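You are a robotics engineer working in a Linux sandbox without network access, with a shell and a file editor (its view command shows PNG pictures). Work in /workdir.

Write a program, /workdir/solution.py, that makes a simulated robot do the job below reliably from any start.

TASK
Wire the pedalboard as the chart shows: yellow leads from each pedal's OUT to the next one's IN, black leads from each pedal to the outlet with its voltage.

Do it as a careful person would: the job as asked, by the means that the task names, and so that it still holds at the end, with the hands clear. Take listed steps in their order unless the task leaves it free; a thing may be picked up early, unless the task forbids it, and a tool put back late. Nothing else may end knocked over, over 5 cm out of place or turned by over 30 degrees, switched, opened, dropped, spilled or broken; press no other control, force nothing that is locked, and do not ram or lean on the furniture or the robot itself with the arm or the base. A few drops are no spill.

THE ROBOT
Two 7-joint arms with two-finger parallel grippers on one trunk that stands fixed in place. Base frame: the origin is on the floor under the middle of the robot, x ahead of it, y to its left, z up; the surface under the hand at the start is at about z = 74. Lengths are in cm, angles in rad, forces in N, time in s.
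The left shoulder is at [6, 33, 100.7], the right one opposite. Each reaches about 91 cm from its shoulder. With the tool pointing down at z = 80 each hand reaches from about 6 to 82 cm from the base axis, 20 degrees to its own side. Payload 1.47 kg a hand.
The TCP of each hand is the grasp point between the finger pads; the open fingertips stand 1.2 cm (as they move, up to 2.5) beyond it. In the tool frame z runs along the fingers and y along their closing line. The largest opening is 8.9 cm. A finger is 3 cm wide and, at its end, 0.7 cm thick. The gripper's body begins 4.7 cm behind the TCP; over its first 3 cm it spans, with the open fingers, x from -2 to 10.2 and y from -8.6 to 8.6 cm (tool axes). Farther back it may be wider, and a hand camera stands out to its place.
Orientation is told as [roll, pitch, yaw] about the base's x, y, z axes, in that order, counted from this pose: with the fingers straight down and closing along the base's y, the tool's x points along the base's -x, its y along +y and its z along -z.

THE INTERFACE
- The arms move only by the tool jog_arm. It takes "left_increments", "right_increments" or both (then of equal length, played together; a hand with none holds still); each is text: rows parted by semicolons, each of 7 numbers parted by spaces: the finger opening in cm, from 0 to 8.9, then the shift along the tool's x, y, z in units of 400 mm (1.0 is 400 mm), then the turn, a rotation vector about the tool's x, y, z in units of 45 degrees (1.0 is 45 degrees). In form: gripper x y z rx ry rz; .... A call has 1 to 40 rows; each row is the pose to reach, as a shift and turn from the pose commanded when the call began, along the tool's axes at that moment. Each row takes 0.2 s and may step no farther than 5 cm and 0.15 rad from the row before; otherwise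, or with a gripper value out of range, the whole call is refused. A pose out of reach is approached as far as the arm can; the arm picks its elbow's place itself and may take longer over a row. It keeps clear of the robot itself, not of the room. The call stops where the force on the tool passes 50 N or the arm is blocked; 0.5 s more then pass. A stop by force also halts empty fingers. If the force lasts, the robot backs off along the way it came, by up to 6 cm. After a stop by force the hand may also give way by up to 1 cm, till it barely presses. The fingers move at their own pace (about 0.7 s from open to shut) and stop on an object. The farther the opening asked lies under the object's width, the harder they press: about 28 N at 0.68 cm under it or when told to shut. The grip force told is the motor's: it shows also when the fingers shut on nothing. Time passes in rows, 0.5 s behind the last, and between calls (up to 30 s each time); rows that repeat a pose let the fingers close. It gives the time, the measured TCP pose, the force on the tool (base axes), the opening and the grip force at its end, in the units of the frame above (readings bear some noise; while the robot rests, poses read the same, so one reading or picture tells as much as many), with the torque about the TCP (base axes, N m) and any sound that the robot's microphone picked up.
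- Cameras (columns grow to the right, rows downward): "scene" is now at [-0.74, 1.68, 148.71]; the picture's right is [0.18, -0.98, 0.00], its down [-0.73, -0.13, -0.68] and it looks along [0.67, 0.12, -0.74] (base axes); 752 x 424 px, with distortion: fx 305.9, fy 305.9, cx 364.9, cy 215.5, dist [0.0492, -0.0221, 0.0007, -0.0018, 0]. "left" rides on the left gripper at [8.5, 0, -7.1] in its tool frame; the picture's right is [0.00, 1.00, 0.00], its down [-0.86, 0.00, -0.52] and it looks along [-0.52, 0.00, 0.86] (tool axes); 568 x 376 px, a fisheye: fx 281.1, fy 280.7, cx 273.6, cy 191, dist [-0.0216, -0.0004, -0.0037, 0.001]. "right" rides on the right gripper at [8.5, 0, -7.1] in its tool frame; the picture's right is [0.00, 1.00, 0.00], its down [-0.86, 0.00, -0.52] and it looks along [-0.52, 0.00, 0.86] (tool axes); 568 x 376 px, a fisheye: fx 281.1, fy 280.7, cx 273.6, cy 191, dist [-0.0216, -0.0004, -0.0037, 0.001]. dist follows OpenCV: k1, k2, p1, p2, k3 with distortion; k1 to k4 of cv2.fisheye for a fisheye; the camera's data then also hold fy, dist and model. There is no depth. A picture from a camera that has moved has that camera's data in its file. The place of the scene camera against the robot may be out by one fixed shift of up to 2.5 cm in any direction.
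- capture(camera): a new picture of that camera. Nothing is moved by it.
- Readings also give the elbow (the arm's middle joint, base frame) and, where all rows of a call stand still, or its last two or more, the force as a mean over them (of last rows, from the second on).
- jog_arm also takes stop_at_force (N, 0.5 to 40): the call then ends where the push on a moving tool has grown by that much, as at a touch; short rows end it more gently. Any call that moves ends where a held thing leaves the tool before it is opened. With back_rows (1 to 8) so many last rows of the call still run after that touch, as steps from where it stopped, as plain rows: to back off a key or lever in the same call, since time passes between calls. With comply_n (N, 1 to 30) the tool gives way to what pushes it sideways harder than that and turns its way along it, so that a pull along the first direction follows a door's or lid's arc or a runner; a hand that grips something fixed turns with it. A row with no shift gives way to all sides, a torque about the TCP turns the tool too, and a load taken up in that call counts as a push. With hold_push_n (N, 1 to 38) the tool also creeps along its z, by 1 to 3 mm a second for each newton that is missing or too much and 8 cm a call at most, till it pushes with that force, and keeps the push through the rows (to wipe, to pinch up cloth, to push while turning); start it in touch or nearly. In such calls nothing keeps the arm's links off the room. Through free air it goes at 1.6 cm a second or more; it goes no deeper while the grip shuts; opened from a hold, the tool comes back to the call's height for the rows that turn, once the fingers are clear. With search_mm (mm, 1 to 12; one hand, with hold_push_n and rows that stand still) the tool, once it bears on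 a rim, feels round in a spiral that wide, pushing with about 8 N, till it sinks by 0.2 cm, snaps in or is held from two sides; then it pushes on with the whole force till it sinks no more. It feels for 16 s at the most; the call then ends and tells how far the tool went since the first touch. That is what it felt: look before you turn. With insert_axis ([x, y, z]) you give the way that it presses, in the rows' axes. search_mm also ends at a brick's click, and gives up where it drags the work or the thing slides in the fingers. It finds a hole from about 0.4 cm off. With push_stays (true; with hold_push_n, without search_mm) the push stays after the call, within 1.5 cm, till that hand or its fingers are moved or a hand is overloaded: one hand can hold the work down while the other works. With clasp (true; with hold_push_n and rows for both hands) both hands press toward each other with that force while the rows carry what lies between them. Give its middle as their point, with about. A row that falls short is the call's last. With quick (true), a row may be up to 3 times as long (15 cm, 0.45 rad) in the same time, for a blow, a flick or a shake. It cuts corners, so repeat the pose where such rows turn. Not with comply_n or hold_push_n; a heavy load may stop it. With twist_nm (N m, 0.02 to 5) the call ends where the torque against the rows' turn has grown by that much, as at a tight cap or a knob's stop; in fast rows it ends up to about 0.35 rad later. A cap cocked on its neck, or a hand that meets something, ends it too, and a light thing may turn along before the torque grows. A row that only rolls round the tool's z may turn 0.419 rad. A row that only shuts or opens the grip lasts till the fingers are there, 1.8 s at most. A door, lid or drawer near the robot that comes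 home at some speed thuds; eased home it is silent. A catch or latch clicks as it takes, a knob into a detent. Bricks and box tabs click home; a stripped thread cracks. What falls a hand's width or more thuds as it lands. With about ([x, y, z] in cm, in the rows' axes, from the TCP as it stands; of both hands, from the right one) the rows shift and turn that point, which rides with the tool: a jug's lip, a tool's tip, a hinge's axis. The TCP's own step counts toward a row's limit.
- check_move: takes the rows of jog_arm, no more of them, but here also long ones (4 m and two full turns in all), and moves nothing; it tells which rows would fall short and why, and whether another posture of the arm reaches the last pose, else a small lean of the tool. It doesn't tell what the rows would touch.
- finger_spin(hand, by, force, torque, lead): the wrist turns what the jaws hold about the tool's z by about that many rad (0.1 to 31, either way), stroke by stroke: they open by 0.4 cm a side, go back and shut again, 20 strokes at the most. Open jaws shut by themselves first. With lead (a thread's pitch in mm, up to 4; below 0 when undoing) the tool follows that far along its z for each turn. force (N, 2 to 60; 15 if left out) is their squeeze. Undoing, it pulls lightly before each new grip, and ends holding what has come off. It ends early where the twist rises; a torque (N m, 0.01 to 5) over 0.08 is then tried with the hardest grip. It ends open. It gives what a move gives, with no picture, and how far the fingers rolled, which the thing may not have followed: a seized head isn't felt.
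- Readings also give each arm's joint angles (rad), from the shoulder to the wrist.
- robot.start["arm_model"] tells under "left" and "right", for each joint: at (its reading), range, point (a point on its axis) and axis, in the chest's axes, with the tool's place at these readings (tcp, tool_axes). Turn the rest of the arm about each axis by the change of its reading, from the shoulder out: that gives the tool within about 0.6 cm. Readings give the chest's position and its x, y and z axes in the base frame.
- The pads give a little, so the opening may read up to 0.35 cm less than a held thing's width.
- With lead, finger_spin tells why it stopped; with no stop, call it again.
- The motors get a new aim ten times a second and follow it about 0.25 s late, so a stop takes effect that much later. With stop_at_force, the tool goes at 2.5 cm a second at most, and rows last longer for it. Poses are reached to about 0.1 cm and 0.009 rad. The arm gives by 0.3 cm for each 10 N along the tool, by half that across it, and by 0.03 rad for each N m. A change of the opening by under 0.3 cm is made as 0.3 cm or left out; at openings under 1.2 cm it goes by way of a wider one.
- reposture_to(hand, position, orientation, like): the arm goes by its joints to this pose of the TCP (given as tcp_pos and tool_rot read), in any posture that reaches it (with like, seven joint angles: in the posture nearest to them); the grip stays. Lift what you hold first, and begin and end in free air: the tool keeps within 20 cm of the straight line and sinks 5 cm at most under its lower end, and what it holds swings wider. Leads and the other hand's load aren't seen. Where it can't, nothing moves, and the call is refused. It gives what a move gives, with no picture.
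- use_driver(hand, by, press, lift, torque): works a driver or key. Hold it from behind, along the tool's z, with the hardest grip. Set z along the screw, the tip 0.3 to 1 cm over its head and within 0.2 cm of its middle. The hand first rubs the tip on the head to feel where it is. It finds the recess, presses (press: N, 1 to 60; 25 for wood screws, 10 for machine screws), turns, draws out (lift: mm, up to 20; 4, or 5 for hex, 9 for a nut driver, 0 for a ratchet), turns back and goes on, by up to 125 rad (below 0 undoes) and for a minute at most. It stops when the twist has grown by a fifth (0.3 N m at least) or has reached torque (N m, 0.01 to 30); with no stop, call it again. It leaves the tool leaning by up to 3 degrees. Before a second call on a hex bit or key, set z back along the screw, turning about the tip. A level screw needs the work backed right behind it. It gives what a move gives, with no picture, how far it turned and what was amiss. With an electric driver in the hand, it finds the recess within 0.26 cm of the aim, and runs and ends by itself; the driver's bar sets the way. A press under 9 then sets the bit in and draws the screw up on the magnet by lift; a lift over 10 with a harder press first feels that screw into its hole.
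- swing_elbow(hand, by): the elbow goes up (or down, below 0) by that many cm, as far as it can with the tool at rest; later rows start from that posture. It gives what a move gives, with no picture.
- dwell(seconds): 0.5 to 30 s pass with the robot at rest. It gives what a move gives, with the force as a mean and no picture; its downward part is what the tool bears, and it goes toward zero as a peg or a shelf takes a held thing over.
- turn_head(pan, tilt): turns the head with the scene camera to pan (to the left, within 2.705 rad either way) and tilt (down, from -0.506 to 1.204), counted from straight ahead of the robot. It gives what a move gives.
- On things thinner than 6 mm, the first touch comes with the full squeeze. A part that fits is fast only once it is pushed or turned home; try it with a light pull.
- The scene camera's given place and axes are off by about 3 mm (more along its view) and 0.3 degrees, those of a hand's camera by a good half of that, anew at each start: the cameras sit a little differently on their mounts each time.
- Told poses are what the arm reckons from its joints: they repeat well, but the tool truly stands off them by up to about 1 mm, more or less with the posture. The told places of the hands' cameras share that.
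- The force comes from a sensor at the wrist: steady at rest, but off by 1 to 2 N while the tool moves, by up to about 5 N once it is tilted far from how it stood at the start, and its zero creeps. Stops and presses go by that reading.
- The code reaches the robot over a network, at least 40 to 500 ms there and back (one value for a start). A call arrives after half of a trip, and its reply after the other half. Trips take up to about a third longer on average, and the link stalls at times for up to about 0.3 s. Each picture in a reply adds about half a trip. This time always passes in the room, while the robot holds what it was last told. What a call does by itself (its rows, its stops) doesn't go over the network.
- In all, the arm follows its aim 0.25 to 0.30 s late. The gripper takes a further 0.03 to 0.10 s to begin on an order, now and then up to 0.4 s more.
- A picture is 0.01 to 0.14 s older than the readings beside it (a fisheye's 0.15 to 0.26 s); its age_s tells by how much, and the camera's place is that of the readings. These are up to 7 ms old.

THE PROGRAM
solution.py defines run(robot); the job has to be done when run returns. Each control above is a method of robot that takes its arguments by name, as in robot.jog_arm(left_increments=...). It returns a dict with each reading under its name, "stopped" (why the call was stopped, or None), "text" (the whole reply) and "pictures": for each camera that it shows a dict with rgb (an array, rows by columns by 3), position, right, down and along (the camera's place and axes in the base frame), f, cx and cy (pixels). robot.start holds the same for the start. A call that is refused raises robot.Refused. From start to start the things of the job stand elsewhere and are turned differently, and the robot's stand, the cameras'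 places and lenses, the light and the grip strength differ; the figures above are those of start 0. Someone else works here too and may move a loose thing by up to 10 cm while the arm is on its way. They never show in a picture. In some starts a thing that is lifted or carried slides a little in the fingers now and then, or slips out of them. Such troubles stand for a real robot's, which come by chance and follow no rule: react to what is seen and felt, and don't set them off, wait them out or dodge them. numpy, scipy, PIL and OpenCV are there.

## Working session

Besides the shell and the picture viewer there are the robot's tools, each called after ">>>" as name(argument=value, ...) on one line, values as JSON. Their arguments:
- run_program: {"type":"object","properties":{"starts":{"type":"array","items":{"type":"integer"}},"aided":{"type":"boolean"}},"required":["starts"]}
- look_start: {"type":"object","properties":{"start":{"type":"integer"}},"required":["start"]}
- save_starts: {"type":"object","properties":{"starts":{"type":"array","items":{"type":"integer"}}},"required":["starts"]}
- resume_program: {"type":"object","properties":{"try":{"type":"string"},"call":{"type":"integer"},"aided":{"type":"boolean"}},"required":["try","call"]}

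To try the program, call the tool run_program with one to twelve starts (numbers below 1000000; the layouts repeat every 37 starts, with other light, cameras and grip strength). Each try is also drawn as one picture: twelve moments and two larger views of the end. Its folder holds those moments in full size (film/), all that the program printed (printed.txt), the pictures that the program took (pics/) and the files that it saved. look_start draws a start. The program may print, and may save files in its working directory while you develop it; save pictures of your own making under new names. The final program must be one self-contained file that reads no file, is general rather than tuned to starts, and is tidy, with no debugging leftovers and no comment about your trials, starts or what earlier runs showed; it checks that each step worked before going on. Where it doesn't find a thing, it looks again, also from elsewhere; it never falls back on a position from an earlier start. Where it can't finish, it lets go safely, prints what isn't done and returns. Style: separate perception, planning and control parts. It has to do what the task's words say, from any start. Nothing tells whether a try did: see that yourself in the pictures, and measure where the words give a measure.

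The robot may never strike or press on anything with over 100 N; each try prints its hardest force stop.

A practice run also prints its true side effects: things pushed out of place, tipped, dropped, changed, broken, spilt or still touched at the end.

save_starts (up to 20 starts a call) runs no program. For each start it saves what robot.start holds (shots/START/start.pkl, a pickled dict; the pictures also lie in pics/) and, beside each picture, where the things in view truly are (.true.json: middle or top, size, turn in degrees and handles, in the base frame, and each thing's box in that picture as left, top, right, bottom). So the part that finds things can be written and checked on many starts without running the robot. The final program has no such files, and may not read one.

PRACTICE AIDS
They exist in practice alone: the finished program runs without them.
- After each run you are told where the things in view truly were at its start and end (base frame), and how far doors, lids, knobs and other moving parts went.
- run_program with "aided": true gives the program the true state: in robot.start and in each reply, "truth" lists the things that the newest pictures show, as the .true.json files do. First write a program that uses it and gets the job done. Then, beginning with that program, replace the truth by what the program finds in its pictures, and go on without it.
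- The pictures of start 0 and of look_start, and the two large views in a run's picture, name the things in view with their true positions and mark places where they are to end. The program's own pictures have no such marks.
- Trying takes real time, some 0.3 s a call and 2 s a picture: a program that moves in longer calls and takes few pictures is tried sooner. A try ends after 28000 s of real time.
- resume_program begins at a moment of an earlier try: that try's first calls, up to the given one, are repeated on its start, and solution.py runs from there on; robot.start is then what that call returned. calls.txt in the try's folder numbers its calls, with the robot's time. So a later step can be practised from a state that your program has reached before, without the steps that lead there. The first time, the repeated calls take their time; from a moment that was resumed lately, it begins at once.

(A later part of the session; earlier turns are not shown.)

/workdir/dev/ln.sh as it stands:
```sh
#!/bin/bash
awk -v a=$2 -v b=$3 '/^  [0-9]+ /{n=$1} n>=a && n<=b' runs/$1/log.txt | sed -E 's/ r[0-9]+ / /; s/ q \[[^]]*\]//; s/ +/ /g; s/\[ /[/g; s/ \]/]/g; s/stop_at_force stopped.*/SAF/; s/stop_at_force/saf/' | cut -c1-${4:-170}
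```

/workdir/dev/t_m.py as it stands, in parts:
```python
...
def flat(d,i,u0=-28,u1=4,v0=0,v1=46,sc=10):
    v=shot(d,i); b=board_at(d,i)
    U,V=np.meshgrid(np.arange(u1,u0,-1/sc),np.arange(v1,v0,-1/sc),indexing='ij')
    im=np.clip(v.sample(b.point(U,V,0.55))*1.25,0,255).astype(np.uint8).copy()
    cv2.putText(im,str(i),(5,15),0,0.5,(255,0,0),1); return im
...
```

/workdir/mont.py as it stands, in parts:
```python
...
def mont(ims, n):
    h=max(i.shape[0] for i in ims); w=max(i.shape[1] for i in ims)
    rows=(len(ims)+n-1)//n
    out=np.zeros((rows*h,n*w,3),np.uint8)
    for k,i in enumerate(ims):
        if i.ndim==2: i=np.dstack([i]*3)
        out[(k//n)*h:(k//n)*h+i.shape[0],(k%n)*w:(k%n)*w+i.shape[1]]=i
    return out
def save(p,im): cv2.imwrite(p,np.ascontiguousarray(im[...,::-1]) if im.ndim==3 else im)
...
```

View /workdir/v/a.png

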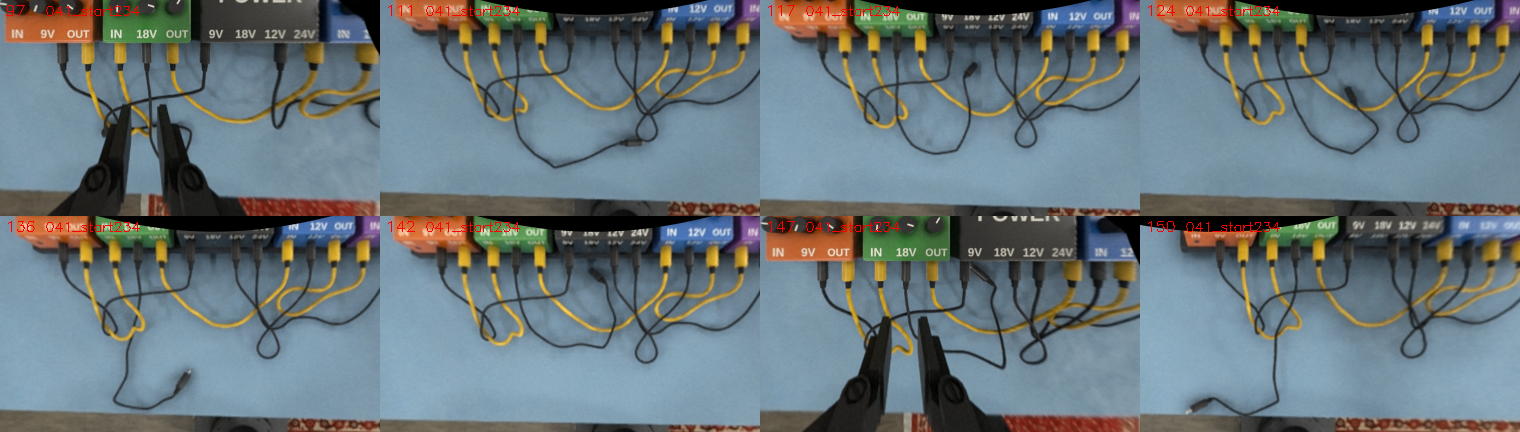

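```bash
cd /workdir && cat dev/t_s.py | head -30; cat dev/t_m.py | head -60; python -m dev.t_s 041_start234 30 32 35 36 37
```

```text
from dev.util import *
d=sys.argv[1]; idx=[int(i) for i in sys.argv[2:]] or range(nshots(d))
save('v/a.png',mont([np.clip(shot(d,i).rgb,0,255).astype(np.uint8) for i in idx],2))
from dev.util import *
import re
def board_at(d,i):
    b=None
    for l in open(f'/workdir/runs/{d}/log.txt'):
        m=re.match(r'\s*\[shot (\d+)',l)
        if m and int(m[1])>i: break
        if l.startswith('BOARD ['): x,y,h=map(float,l[7:l.index("]")].split()); b=Board(x,y,h/100)
    return b
def flat(d,i,u0=-28,u1=4,v0=0,v1=46,sc=10):
    v=shot(d,i); b=board_at(d,i)
    U,V=np.meshgrid(np.arange(u1,u0,-1/sc),np.arange(v1,v0,-1/sc),indexing='ij')
    im=np.clip(v.sample(b.point(U,V,0.55))*1.25,0,255).astype(np.uint8).copy()
    cv2.putText(im,str(i),(5,15),0,0.5,(255,0,0),1); return im
if __name__=='__main__':
    d=sys.argv[1]; v0,v1=map(float,sys.argv[2].split(',')); idx=[int(i) for i in sys.argv[3:]]
    save('v/a.png',mont([flat(d,i,v0=v0,v1=v1) for i in idx],3))
```

View /workdir/v/a.png

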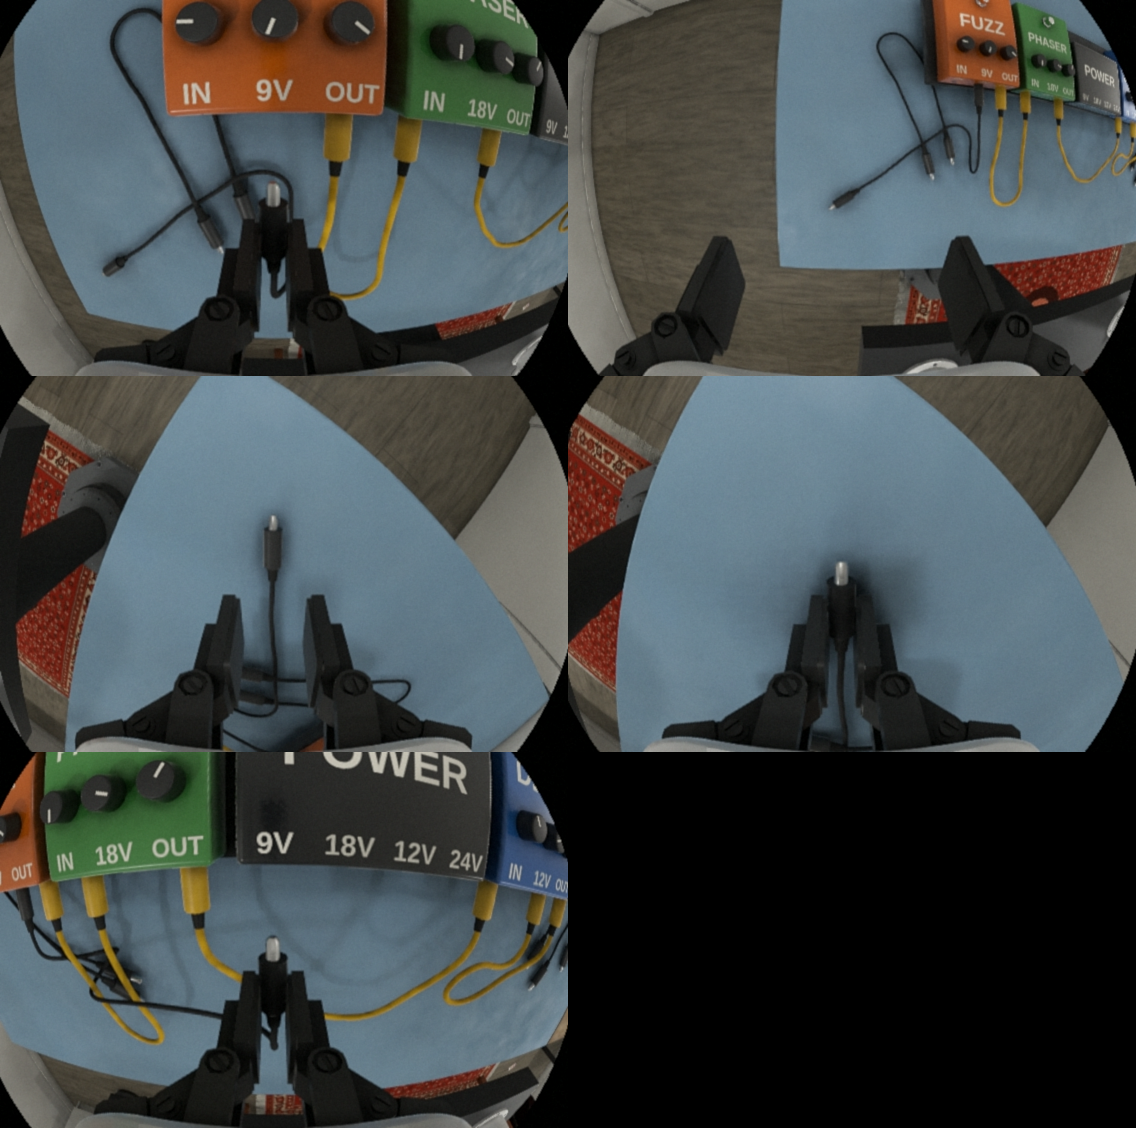

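```bash
cd /workdir && W=200 dev/hs.sh 040_start197; ls runs | awk -F'start' '{n=$2%37; if (n==12||n==0||n==10||n==14||n==16||n==17||n==19) print $0, "L" n}' | grep -E '^0(2[5-9]|3|4)'; cat src/00_head.py
```

```text
#### 040_start197
 #0c3 ORDER 6 [('FUZZ OUT', 28), ('PHASER OUT', 7), ('DELAY OUT', 
== FUZZ 9V, POWER 9V
 a0 #27c212 F4(-7,26) nograsp TUG(-7,26>-10,22)
 a1 #29c224 F4(-9,22) l H0.00 g1.19:2.08 hoist LANDING [-19. -4.] THUD@235 g1.19:1.99 SNAP
 a2 #33c262 M(-20,15)h-1.6 2/23  l H0.00 g1.19:2.03 g1.19:2.01 SNAP
== DELAY 12V, POWER 12V
 a0 #57c442
 a1 #65c460
 a2 #73c480
 a0 #76c492
 a1 #84c510
 a2 #92c530
 a0 #95c542
 a1 #103c560
 a2 #111c580 END
025_start10 L10
025_start12 L12
025_start14 L14
026_start49 L12
026_start51 L14
027_start88 L14
028_start19 L19
031_start47 L10
035_start111 L0
035_start130 L19
036_start10 L10
037_start130 L19
039_start130 L19
040_start197 L12
040_start201 L16
040_start202 L17
041_start232 L10
041_start234 L12
041_start236 L14
041_start241 L19
"""Wire a pedalboard: three yellow patch leads and four black power leads.

Lengths are in cm and angles in rad, in the robot's base frame. The board's own
frame has u into the pedals' front faces and v along them, to the left.
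A plug is held by its barrel with the hand camera over its pin.
"""
import functools
import itertools
from dataclasses import dataclass, replace

import cv2
import numpy as np
from scipy import ndimage
from scipy.optimize import least_squares
from scipy.spatial.transform import Rotation

# ------------------------------------------------------------------ the things


@dataclass(frozen=True)
class Kind:
    """The build of one kind of lead."""
    name: str
    pin: float          # length of the metal pin
    pin_radius: float
    radius: float       # of the barrel
    cord: float         # length from boot to boot
    cord_radius: float


PATCH = Kind('patch', 3.0, 0.32, 0.7, 25.5, 0.27)
POWER = Kind('power', 1.0, 0.275, 0.6, 32.0, 0.18)
BARREL, BOOT = 2.6, 1.0
STUB = BARREL / 2 + BOOT    # from a plug's middle to its cord

TABLE_Z, TABLE_COLOUR = 74.0, (0.82, 1.0, 1.12)
BOARD_RISE, SOCKET_RISE, PEDAL_RISE, KNOB_RISE = 3.0, 4.73, 7.0, 8.8
BOARD_HALF, BOARD_DEPTH, FOOT_PLACE = 28.4, 12.5, 26.0
PEDAL_HALF, PEDAL_DEPTH = 4.6, 11.8

# The pedals in signal order: name, supply, place along the board, hue of the case.
PEDALS = (('FUZZ', '9V', 22.4, 18), ('PHASER', '18V', 12.0, 122),
          ('DELAY', '12V', -12.0, 215), ('REVERB', '24V', -22.4, 280))
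OUTLETS = {'9V': 4.65, '18V': 1.55, '12V': -1.55, '24V': -4.65}
SOCKETS = {f'POWER {volts}': v for volts, v in OUTLETS.items()}
for _name, _volts, _v, _ in PEDALS:
    SOCKETS.update({f'{_name} IN': _v + 3.2, f'{_name} {_volts}': _v, f'{_name} OUT': _v - 3.2})

# Bare places (u, v) on the tops, clear of the knobs and footswitches.
BARE_TOPS = ([(4.0, v) for v in np.linspace(-4.2, 4.2, 7)]
             + [(8.0, pedal[2] + side) for pedal in PEDALS for side in (-2.9, 2.9)])


@dataclass(frozen=True)
class Link:
    """One lead of the chart."""
    kind: Kind
    sockets: tuple

    @property
    def place(self):
        return np.mean([SOCKETS[socket] for socket in self.sockets])


# The power leads go from the outside in, so that no cord hangs before an outlet still to be used.
PATCH_LINKS = [Link(PATCH, (f'{a[0]} OUT', f'{b[0]} IN')) for a, b in zip(PEDALS, PEDALS[1:])]
POWER_LINKS = [Link(POWER, (f'{PEDALS[k][0]} {PEDALS[k][1]}', f'POWER {PEDALS[k][1]}')) for k in (0, 3, 1, 2)]
CHART = PATCH_LINKS + POWER_LINKS

# The gripper, in its tool frame.
PAD_HALF, FINGER_REACH = 1.6, 2.5
WIDE = 8.9
HANDS = ('left', 'right')

# -------------------------------------------------------------------- geometry

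TOOL_DOWN = np.diag([-1.0, 1.0, -1.0])
UP = np.array([0.0, 0.0, 1.0])


def wrap(angle):
    return (angle + np.pi) % (2 * np.pi) - np.pi


def ahead(heading):
    """The level unit vector with this heading."""
    return np.stack(np.broadcast_arrays(np.cos(heading), np.sin(heading), 0.0), -1)


def bearing(vector):
    return np.arctan2(vector[..., 1], vector[..., 0])


def tool_axes(roll_pitch_yaw):
    return Rotation.from_euler('xyz', roll_pitch_yaw).as_matrix() @ TOOL_DOWN


@dataclass
class Pose:
    """A TCP pose: the heading of the camera's side, and the fingers' tilt that way."""
    at: np.ndarray
    heading: float
    tilt: float = 0.0

    @property
    def axes(self):
        return tool_axes([0.0, self.tilt, self.heading + np.pi])

    def moved(self, shift):
        return Pose(self.at + shift, self.heading, self.tilt)

    def risen(self, rise):
        return Pose(np.r_[self.at[:2], TABLE_Z + rise], self.heading, self.tilt)

    def toward(self, other, share):
        return Pose(*(a + share * (b - a) for a, b in ((self.at, other.at), (self.heading, other.heading),
                                                       (self.tilt, other.tilt))))


@dataclass
class Board:
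    """Where the middle of the pedals' front faces stands, and which way they face."""
    x: float
    y: float
    heading: float

    def point(self, u, v, rise=0.0):
        c, s = np.cos(self.heading), np.sin(self.heading)
        return np.stack(np.broadcast_arrays(self.x + u * c - v * s, self.y + u * s + v * c, TABLE_Z + rise), -1)

    def local(self, point):
        c, s = np.cos(self.heading), np.sin(self.heading)
        dx, dy = point[..., 0] - self.x, point[..., 1] - self.y
        return dx * c + dy * s, dy * c - dx * s

    def socket(self, name):
        return self.point(0.0, SOCKETS[name], SOCKET_RISE)

    def tail(self, name):
        """Where the cord leaves the plug in this socket."""
        return self.point(-BARREL - BOOT, SOCKETS[name], SOCKET_RISE)

    def distance(self, point):
        """The level distance from the board's outline."""
        u, v = self.local(point)
        return np.hypot(np.maximum(np.maximum(-u, u - BOARD_DEPTH), 0), np.maximum(abs(v) - BOARD_HALF, 0))


@dataclass(eq=False)
class Plug:
    """A loose plug; its shoulder is where the pin leaves the barrel."""
    kind: Kind
    shoulder: np.ndarray
    heading: float
    score: float = 0.0
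    range: float = 0.0

    def along(self, distance):
        return self.shoulder + np.multiply.outer(distance, ahead(self.heading))

    @property
    def middle(self):
        return self.along(-BARREL / 2)

    @property
    def tail(self):
        return self.along(-BARREL - BOOT)

    def overlaps(self, other):
        """Whether both are sightings of the same barrel, or of the same pin."""
        way = other.middle - self.middle
        return (abs(way @ ahead(self.heading)) < 2.2 and abs(way @ ahead(self.heading + np.pi / 2)) < 0.9
                or np.linalg.norm(other.shoulder - self.shoulder) < 0.9)

    def is_like(self, other, within=1.2):
        return np.linalg.norm(other.middle - self.middle) < within and abs(wrap(other.heading - self.heading)) < 0.5
```

```bash
cd /workdir && python -m dev.t_f -26,8,-45,-5 041s241:37 41 48 56 68 76 91 041s236:37 41 46 60 041s252:29 35 47 041s232:27 31; cat src/40_control.py
```

```text
# --------------------------------------------------------------------- control


class Arm:
    """One arm with its gripper and its camera; what the robot hears goes into the shared set of sounds."""
    MOST_ROWS, MOST_TURN = 40, 0.14

    def __init__(self, robot, hand, sounds):
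        self.robot, self.hand, self.sounds = robot, hand, sounds
        self.side = 1 if hand == 'left' else -1
        self.shoulder = np.array(robot.start['chest position']) + [6.0, 33.0 * self.side, 0.0]
        self.reading, self.opening = robot.start, WIDE
        self.turn = -np.pi * self.side
        self.sightings, self.setbacks, self.gains = [0.0], [0.0], None
        self.aim, self.rest = None, 0.0

    def read(self, name):
        return np.array(self.reading[f'{self.hand}_{name}'], float)

    def listen(self, reply):
        self.sounds.update(sound for sound in ('snap', 'pop') if sound in str(reply.get('heard')))
        return reply

    @property
    def axes(self):
        return tool_axes(self.read('tool_rot'))

    @property
    def pose(self):
        """The measured pose; its heading counts whole turns of the wrist."""
        x = self.axes[:, 0]
        return Pose(self.read('tcp_pos'), self.turn + wrap(bearing(x) - self.turn), np.arcsin(x[2]))

    @property
    def gap(self):
        return float(self.read('finger_gap'))

    @property
    def stopped(self):
        return bool(self.reading.get('stopped'))

    @property
    def camera_bias(self):
        """How far to the side of the fingers' middle this camera shows the plugs held there."""
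        return float(np.median(self.sightings))

    def look(self):
        """A new view, in the white balance of this camera's first one."""
        picture = self.listen(self.robot.capture(camera=self.hand))['pictures'][self.hand]
        keep(self, picture)  #DEV
        view = View(picture, self.read('tcp_pos'), self.axes, self.gap, np.median(self.setbacks))
        self.gains = white_balance(view) if self.gains is None else self.gains
        view.rgb = view.rgb * self.gains
        return view

    def play(self, targets, **options):
        """Play one row for each target (place, axes); True unless the call was stopped."""
        at, axes = self.aim or (self.read('tcp_pos'), self.axes)
        rows = []
        for place, turned in targets:
            shift = axes.T @ (place - at) / 40
            turn = Rotation.from_matrix(axes.T @ turned).as_rotvec() / (np.pi / 4)
            rows.append(' '.join(f'{value:.6f}' for value in (self.opening, *shift, *turn)))
        self.reading = self.listen(self.robot.jog_arm(**{f'{self.hand}_increments': '; '.join(rows)}, **options))
        self.aim = None
        return not self.stopped

    def jog(self, poses, **options):
        """Play one row for each pose; True unless the call was stopped."""
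        whole = self.play([(pose.at, pose.axes) for pose in poses], **options)
        at, heading = self.read('tcp_pos'), bearing(self.axes[:, 0])
        self.turn = min(poses, key=lambda p: np.linalg.norm(p.at - at) + 10 * abs(wrap(p.heading - heading))).heading
        told(self, 'jog', len(poses), poses[-1], options)  #DEV
        return whole

    def nudge(self, shift, turn=np.zeros(3), shares=(1.0, 1.0)):
        """Shift and turn the aim, which a loaded arm falls short of; True unless the call was stopped."""
        at, axes = self.aim or (self.read('tcp_pos'), self.axes)
        aims = [(at + share * shift, Rotation.from_rotvec(share * turn).as_matrix() @ axes) for share in shares]
        if self.play(aims):
            self.aim = aims[-1]
        told(self, 'nudge', len(aims), Pose(aims[-1][0], 0.0), {})  #DEV
        return bool(self.aim)

    def relax(self):
        """Stop pushing, and stay in place."""
        if self.aim:
            self.jog([self.pose.moved(share * (self.aim[0] - self.pose.at)) for share in (0.5, 0.0, 0.0)])

    def move(self, *waypoints, opening=None, step=4.0, **options):
        """Go through the waypoints in straight lines; True if the last one was reached."""
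        self.opening = self.opening if opening is None else opening
        poses, last = [], self.pose
        for goal in waypoints:
            turn = np.hypot(goal.heading - last.heading, goal.tilt - last.tilt)
            count = int(np.ceil(max(np.linalg.norm(goal.at - last.at) / step, turn / self.MOST_TURN, 1)))
            poses += [last.toward(goal, k / count) for k in range(1, count + 1)]
            last = goal
        for first in range(0, len(poses), self.MOST_ROWS):
            if not self.jog(poses[first:first + self.MOST_ROWS], **options):
                return False
        return self.is_at(last)

    def is_at(self, pose, within=0.5):
        now = self.pose
        return np.linalg.norm(now.at - pose.at) < within and abs(now.heading - pose.heading) < 0.05

    def grip(self, opening):
        self.move(self.pose, opening=opening)

    def travel(self, pose):
        """Take the empty hand to a pose well above the table, with the elbow up and the wrist unwound."""
        azimuth = bearing(pose.at - self.shoulder)
        roll = np.clip(pose.heading - azimuth, -3.0, 3.0)
        like = [-self.side * azimuth, 0.3, 0.0, 2.0, 0.0, 0.7, self.side * roll]
        try:
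            self.reading = self.listen(self.robot.reposture_to(
                hand=self.hand, position=pose.at.tolist(), like=like,
                orientation=[0.0, pose.tilt, float(wrap(pose.heading + np.pi))]))
        except self.robot.Refused as why:
            log('REFUSED', why); _CALLS[0] += 1  #DEV
            return self.move(pose)
        self.turn = pose.heading
        told(self, 'travel', 0, pose, {})  #DEV
        return self.is_at(pose)

    def settle(self, pose):
        """Take out what the last move left over, and note the force at rest."""
        for _ in range(2):
            if np.linalg.norm(self.pose.at - pose.at) > 0.1:
                self.jog([pose])
        self.rest = self.read('force')

    def lower(self, pose, force=8.0):
        """Come down to the pose, ever more slowly and feeling the way; gives how far above it the hand ended."""
        above = self.pose.at[2] - pose.at[2]
        if above > 2.5:
            self.move(pose.moved(2.0 * UP), step=2.5)
        creep = [pose.moved(rise * UP) for rise in (0.5, 0.36, 0.24, 0.12) if rise < above]
        self.move(*creep, pose, step=0.5, stop_at_force=force)
        return self.pose.at[2] - pose.at[2]

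    def come_round(self, pose, opening, run):
        """Bring the open fingers down to the pose, or so far ahead of it and then back; True if nothing bars them."""
        landing = pose.moved(run * ahead(pose.heading))
        self.move(landing.moved(5.0 * UP), landing.moved(2.0 * UP), opening=opening, step=2.5)
        if run:
            self.move(landing.moved(0.25 * UP), pose.moved(0.25 * UP), step=0.5, stop_at_force=6.0)
        return not self.stopped and self.lower(pose) < 0.3

    def withdraw(self):
        """Take the fingers straight up clear of the board, and open them wide there so that no cord stays caught."""
        pose = self.pose
        if pose.at[2] < TABLE_Z + CLEAR_RISE - 0.5:
            pose = pose.risen(CLEAR_RISE)
            self.move(pose)
        if pose.at[2] < TABLE_Z + TRAVEL_RISE - 0.5:
            self.move(pose, within_reach(self.shoulder, pose.risen(TRAVEL_RISE)), opening=WIDE, step=2.5)

    def let_go(self, kind):
        self.grip(2 * kind.radius + 0.7)
        self.withdraw()

    def touch_down(self, pose):
        """Set the shut fingers gently down at this pose; True if something bears them there."""
        self.move(pose.moved(2.8 * UP), opening=0.0, step=2.5)
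        if self.lower(pose.moved(0.5 * UP), 4.0) > 0.3:
            return False
        self.move(pose.moved(-0.7 * UP), step=0.12, stop_at_force=4.0)
        return self.stopped

    def press_down(self, backward):
        """Press with 25 to 35 N on what the fingers rest on, drawing a little backward, until relaxed."""
        way = 0.21 * (backward - ahead(self.pose.heading)) - UP
        return any(self.nudge(depth * way / np.linalg.norm(way), shares=(0.5, 1.0, 1.0)) for depth in (3.25, 2.6))

    def push_home(self, home, pin, most):
        """Push the plug on in small steps, straight and giving way to side loads, until it snaps in or sticks."""
        way = ahead(home.heading)
        for _ in range(16):
            force = self.read('force') - self.rest
            push, short = -force @ way, (home.at - self.pose.at) @ way
            log('  PUSH', short, force, self.pose.tilt - home.tilt, self.pose.heading - home.heading, self.gap, 'other', np.array(self.reading[('left' if self.side < 0 else 'right') + '_force']))  #DEV
            if 'snap' in self.sounds or short < -0.8 or push > (most if short < pin - 0.35 else 14.0):
                break
            straighten = 0.7 * Rotation.from_matrix(home.axes @ self.axes.T).as_rotvec()
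            if not self.nudge(0.4 * way + (force + push * way) / 22, straighten):
                break
        self.relax()
```

View /workdir/v/a.png

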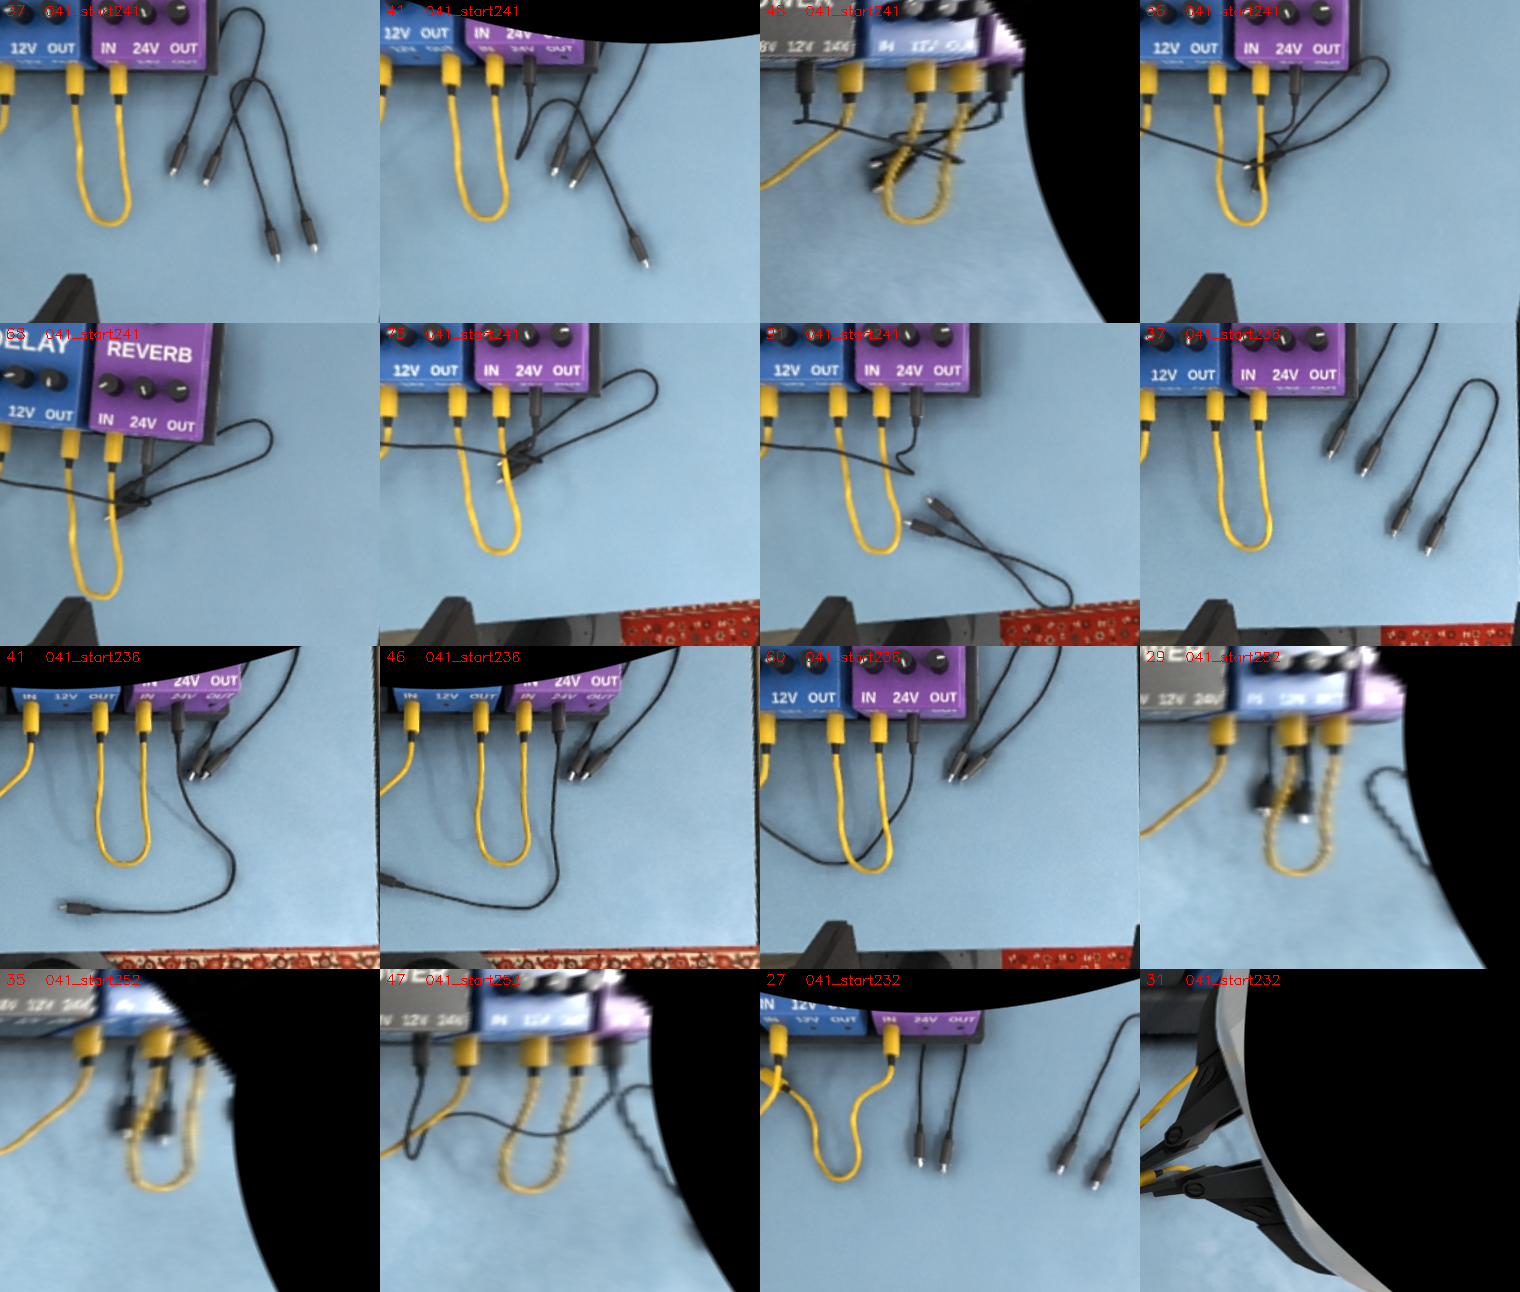

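```bash
cd /workdir && cat > dev/t_z.py <<'E'
from dev.t_m import *
# run:shot:u,v ...   zoom of raw picture round a board point
ims=[]
for spec in sys.argv[1:]:
    d,i,uv=spec.split(':'); d=d.replace('s','_start'); i=int(i); u,v=map(float,uv.split(','))
    im=flat(d,i,u0=u-6,u1=u+6,v0=v-6,v1=v+6,sc=40).astype(np.float32)
    im=np.clip((im/255)**0.5*330-40,0,255).astype(np.uint8); ims.append(im)
save('v/a.png',mont(ims,3))
E
python -m dev.t_z 041s234:30:-7,28 041s234:28:-2,32 041s234:27:-2,32 041s241:40:-7,-28 041s241:37:-2,-32 041s241:47:-10,-18
```

```text
(no output)
```

View /workdir/v/a.png

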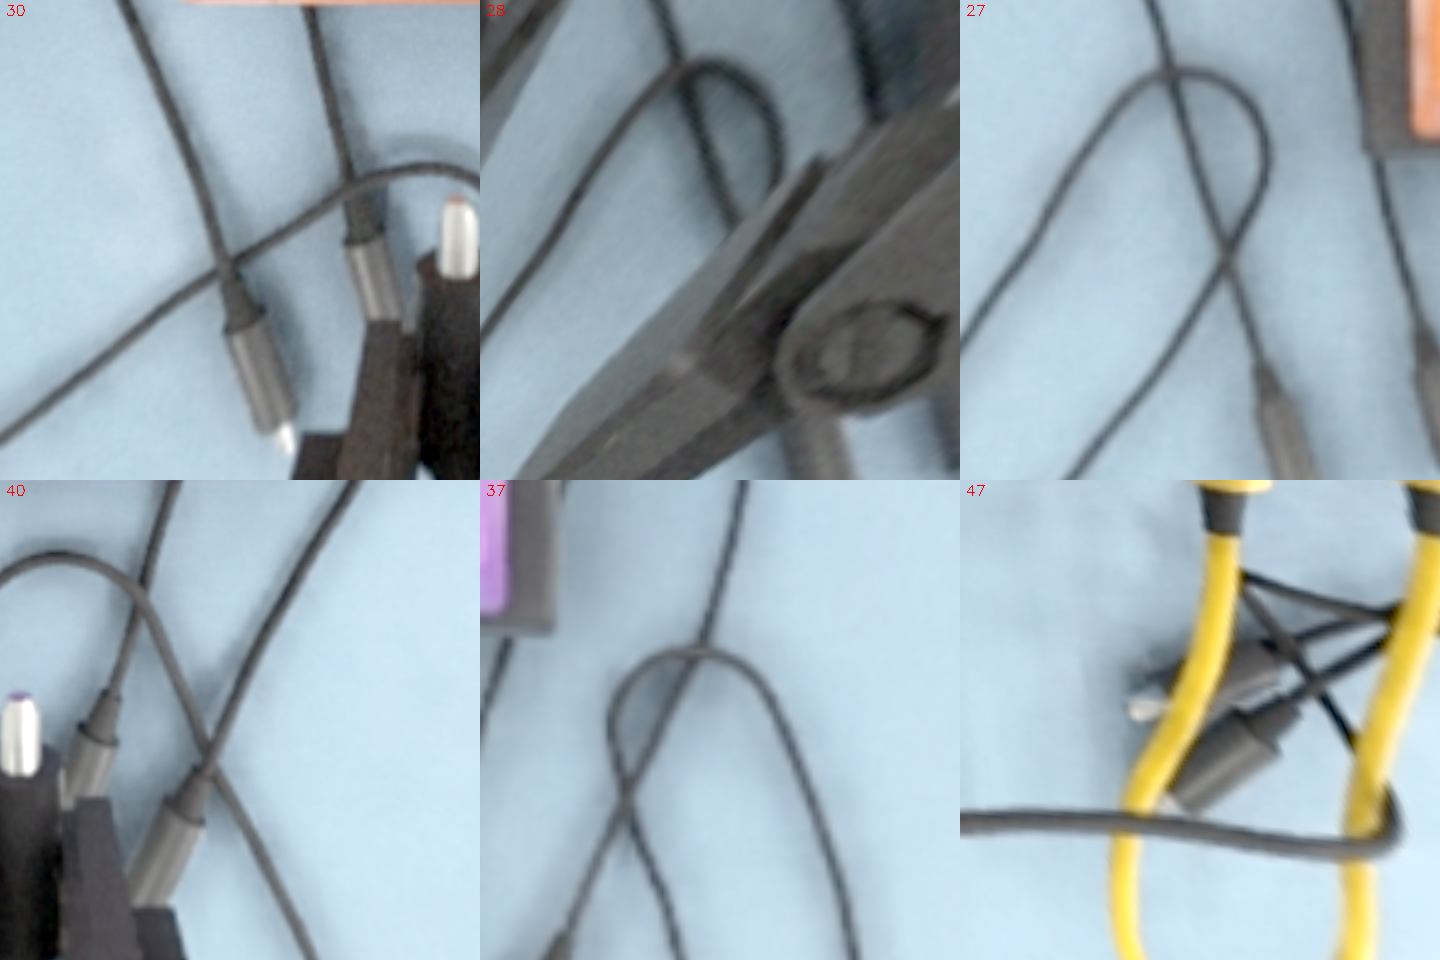

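```bash
cd /workdir && dev/ln.sh 040_start197 224 240 170 | cut -c1-170; python -m dev.t_f -32,10,0,50 040s197:27 29 33 028s19:37 035s130:37; grep -n "FIRST\|LANDING\|THUD\|thud\|^LINK" runs/035_start130/log.txt | sed -n 1,60p | cut -c1-170; cat dev/t_pw2.py
```

```text
 225 l travel0 t425 [48.82 35.7 93.] err [-0.04 0.02 0.] h-2.60/-2.61 tilt0.099 F [0.4 -0.3 -0.4] gap 8.88 
 226 l jog3 t426 [48.89 35.64 83.55] err [0.03 -0.04 0.05] h-2.61/-2.61 tilt0.101 F [0.5 -0.2 -0.2] gap 2.81 
 [shot 30 call 227]
HOVER (array([-0.29, 0. , 0.]), np.float64(-0.01), np.float32(0.97)) (np.float64(0.0), 2.4, 0.1)
 RUNIN [[0.0, 0.0, 0.0], [0.05, 2.4, 0.02], [0.16, 3.8, 0.11]]
 228 l jog3 t428 [48.58 35.63 78.66] err [0. -0.04 -0.01] h-2.61/-2.61 tilt0.101 F [0.6 -0.5 -0.4] gap 2.41 
 229 l jog7 t430 [48.61 35.68 76.67] err [0.03 0.01 0.] h-2.61/-2.61 tilt0.101 F [0.5 -0.5 -0.4] gap 2.41 saf 
 230 l jog1 t431 [48.6 35.69 76.67] err [-0.01 0.01 0.] h-2.61/-2.61 tilt0.099 F [0.3 -0.6 -0.4] gap 1.19 
 [shot 31 call 231]
HOLD 1.19 [2.22 0.01 2.3] [-0.14 0.03]
 232 l jog15 t435 [48.59 35.72 83.94] err [-0.01 0.03 -0.06] h-2.61/-2.61 tilt0.101 F [0.5 -0.4 -1.2] gap 1.19 saf 
CARRY hoist True
 233 l jog40 t444 [39.96 35.56 94.89] err [0.02 0.01 0.07] h-2.61/-2.61 tilt0.101 F [0.5 -0.6 -1.3] gap 1.19 saf 
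 234 l jog39 t453 [39.22 35.5 114.] err [-0.08 -0.04 0.] h-2.61/-2.61 tilt0.101 F [0.3 -0.4 -1.] gap 1.19 saf 
LANDING [-19. -4.]
 235 l jog40 t461 [38.9 15.88 113.86] err [-0.04 0.03 -0.14] h-0.70/-0.70 tilt0.464 F [0.3 -0.5 -1.3] gap 1.19 saf heard: thud
 236 l jog18 t466 [38.87 8.45 114.07] err [0.04 -0.03 0.07] h0.02/0.02 tilt0.595 F [0.3 -0.3 -1.] gap 1.19 saf 
 237 l jog40 t474 [46.03 23.88 104.4] err [-0.04 0.07 -0.05] h0.02/0.02 tilt0.316 F [0.6 -0.6 -1.] gap 1.19 saf 
 238 l jog40 t483 [50.81 33.84 89.28] err [-0.01 -0.03 0.01] h0.02/0.02 tilt0.119 F [0.5 -0.4 -1.1] gap 1.19 saf 
 239 l jog10 t486 [51.46 35.14 84.54] err [0.04 -0. -0.03] h0.02/0.02 tilt0.099 F [0.6 -0.6 -1.1] gap 1.19 saf 
 [shot 32 call 240]
HOLD 1.19 [2.08 0.02 2.29] [-0.09 -0.]
BOARD [57.68 12.56 2.61] 0.20
STEADY [4.31 4.46] 0.73 0.30
13:LINK ('FUZZ OUT', 'PHASER IN') attempt 0 empty ['FUZZ OUT', 'PHASER IN']
16:FIRST 4 [-16.32  29.94] 1.33 twin [-20.2   30.94] cost 0.34 ('left', 'PHASER IN', np.float64(0.0), np.True_) [0.3, 2.3]
60:LINK ('FUZZ OUT', 'PHASER IN') attempt 1 empty ['FUZZ OUT']
114:LINK ('FUZZ OUT', 'PHASER IN') attempt 2 empty []
115:LINK ('PHASER OUT', 'DELAY IN') attempt 0 empty ['PHASER OUT', 'DELAY IN']
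119:FIRST 4 [-8.32 -8.44] 1.45 twin [-4.35 -8.86] cost 2.26 ('right', 'PHASER OUT', np.float64(0.0), np.True_) [2.3, 4.4, 4.9, 11.0]
164:LINK ('PHASER OUT', 'DELAY IN') attempt 1 empty ['DELAY IN']
215:LINK ('PHASER OUT', 'DELAY IN') attempt 2 empty []
216:LINK ('DELAY OUT', 'REVERB IN') attempt 0 empty ['DELAY OUT', 'REVERB IN']
220:FIRST 2 [-11.28 -18.2 ] 1.34 twin [-15.17 -17.34] cost 0.35 ('right', 'REVERB IN', np.float64(0.0), np.True_) [0.4, 2.3]
264:LINK ('DELAY OUT', 'REVERB IN') attempt 1 empty ['DELAY OUT']
314:LINK ('DELAY OUT', 'REVERB IN') attempt 2 empty []
315:LINK ('FUZZ 9V', 'POWER 9V') attempt 0 empty ['FUZZ 9V', 'POWER 9V']
319:FIRST 4 [-6. 28.] -2.67 twin [-4.15 24.41] cost 6.82 None [6.8, 7.4, 8.0, 8.0]
332:LINK ('FUZZ 9V', 'POWER 9V') attempt 1 empty ['FUZZ 9V', 'POWER 9V']
335:FIRST 4 [-9.17 31.37] -2.81 twin [-4.37 24.34] cost 5.78 ('left', 'FUZZ 9V', np.float64(0.0), np.True_) [5.8, 7.5, 7.8, 8.2]
351:LANDING [-19.  -4.]
387:LINK ('FUZZ 9V', 'POWER 9V') attempt 2 empty ['POWER 9V']
436:LINK ('FUZZ 9V', 'POWER 9V') attempt 3 empty []
437:LINK ('REVERB 24V', 'POWER 24V') attempt 0 empty ['REVERB 24V', 'POWER 24V']
440:FIRST 4 [ -8.4  -23.65] 2.79 twin [ -9.5  -27.15] cost 5.29 ('right', 'REVERB 24V', np.float64(0.0), np.True_) [5.3, 6.7, 7.3, 9.3]
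456:LANDING [-19.   4.]
494:LINK ('REVERB 24V', 'POWER 24V') attempt 1 empty ['POWER 24V']
543:LINK ('REVERB 24V', 'POWER 24V') attempt 2 empty []
544:LINK ('PHASER 18V', 'POWER 18V') attempt 0 empty ['PHASER 18V', 'POWER 18V']
548:FIRST 2 [ 2.31 40.7 ] -2.98 twin [ 3.03 36.78] cost 8.00 ('left', 'PHASER 18V', np.float64(0.0), np.True_) [8.0, 8.0]
564:LANDING [-19.  38.]
610:LINK ('PHASER 18V', 'POWER 18V') attempt 1 empty ['POWER 18V']
657:LINK ('PHASER 18V', 'POWER 18V') attempt 2 empty []
658:LINK ('DELAY 12V', 'POWER 12V') attempt 0 empty ['DELAY 12V', 'POWER 12V']
680:LINK ('DELAY 12V', 'POWER 12V') attempt 1 empty ['DELAY 12V', 'POWER 12V']
701:LINK ('DELAY 12V', 'POWER 12V') attempt 2 empty ['DELAY 12V', 'POWER 12V']
718:LINK ('DELAY 12V', 'POWER 12V') attempt 0 empty ['DELAY 12V', 'POWER 12V']
740:LINK ('DELAY 12V', 'POWER 12V') attempt 1 empty ['DELAY 12V', 'POWER 12V']
761:LINK ('DELAY 12V', 'POWER 12V') attempt 2 empty ['DELAY 12V', 'POWER 12V']
778:LINK ('DELAY 12V', 'POWER 12V') attempt 0 empty ['DELAY 12V', 'POWER 12V']
800:LINK ('DELAY 12V', 'POWER 12V') attempt 1 empty ['DELAY 12V', 'POWER 12V']
821:LINK ('DELAY 12V', 'POWER 12V') attempt 2 empty ['DELAY 12V', 'POWER 12V']
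from dev.t_pw import *
import dev.util as U
U.log=lambda *a: None
class A:
    def __init__(s,hand): s.hand=hand; s.shoulder=np.array([6,33 if hand=='left' else -33,100.7]); s.camera_bias=0
J=Job.__new__(Job); J.arms={h:A(h) for h in HANDS}; J.misses=[]; J.order={}
best=cases()
k,name,(v0,v1),link={'l':('FUZZ 9V','a',(16,48),CHART[3]),'r':('REVERB 24V','b',(-48,-16),CHART[4])}[sys.argv[1]]
J.taken={s for l in CHART[:CHART.index(link)] for s in l.sockets}
ims=[]
for lay in range(37):
    if (lay,k) not in best: continue
    d,i=best[lay,k]; b=board_at(d,i); m=TableMap(shot(d,i),b); sc=6.2
    im=flat(d,i,u0=-22,u1=14,v0=v0,v1=v1,sc=sc); cv2.putText(im,f'L{lay}',(60,215),0,0.5,(255,0,0),1)
    P=lambda q:(int((v1-b.local(q)[1])*sc),int((14-b.local(q)[0])*sc))
    plugs=[p for p in J.loose_plugs(m,POWER) if p.score>0.65]
    ch=[J.rate_first(m,link,p,plugs) for p in plugs if p.range<48]
    if not ch: continue
    os_=[10*is_overlaid([c[1],c[2]] if c[2] else [c[1]],plugs) for c in ch]
    if not any(os_): continue
    for c,o in zip(ch,os_):
        p=c[1]; cv2.putText(im,'-' if not o else f'{o:.0f}',(P(p.along(2.5))[0]-6,P(p.along(2.5))[1]+5),0,0.45,(255,255,0) if not o else (255,0,0),1+bool(o))
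    new=min(ch,key=lambda c:c[0]); old=ch[np.argmin([c[0]-0.5*o for c,o in zip(ch,os_)])]
    cv2.circle(im,P(old[1].middle),12,(255,255,255),1); cv2.circle(im,P(new[1].middle),9,(0,255,0),2)
    print(k,lay,[round(float(c[0]),1) for c in ch],'hoist',new[4])
    ims.append(im)
save(f'v/{name}.png',mont(ims,8))
```

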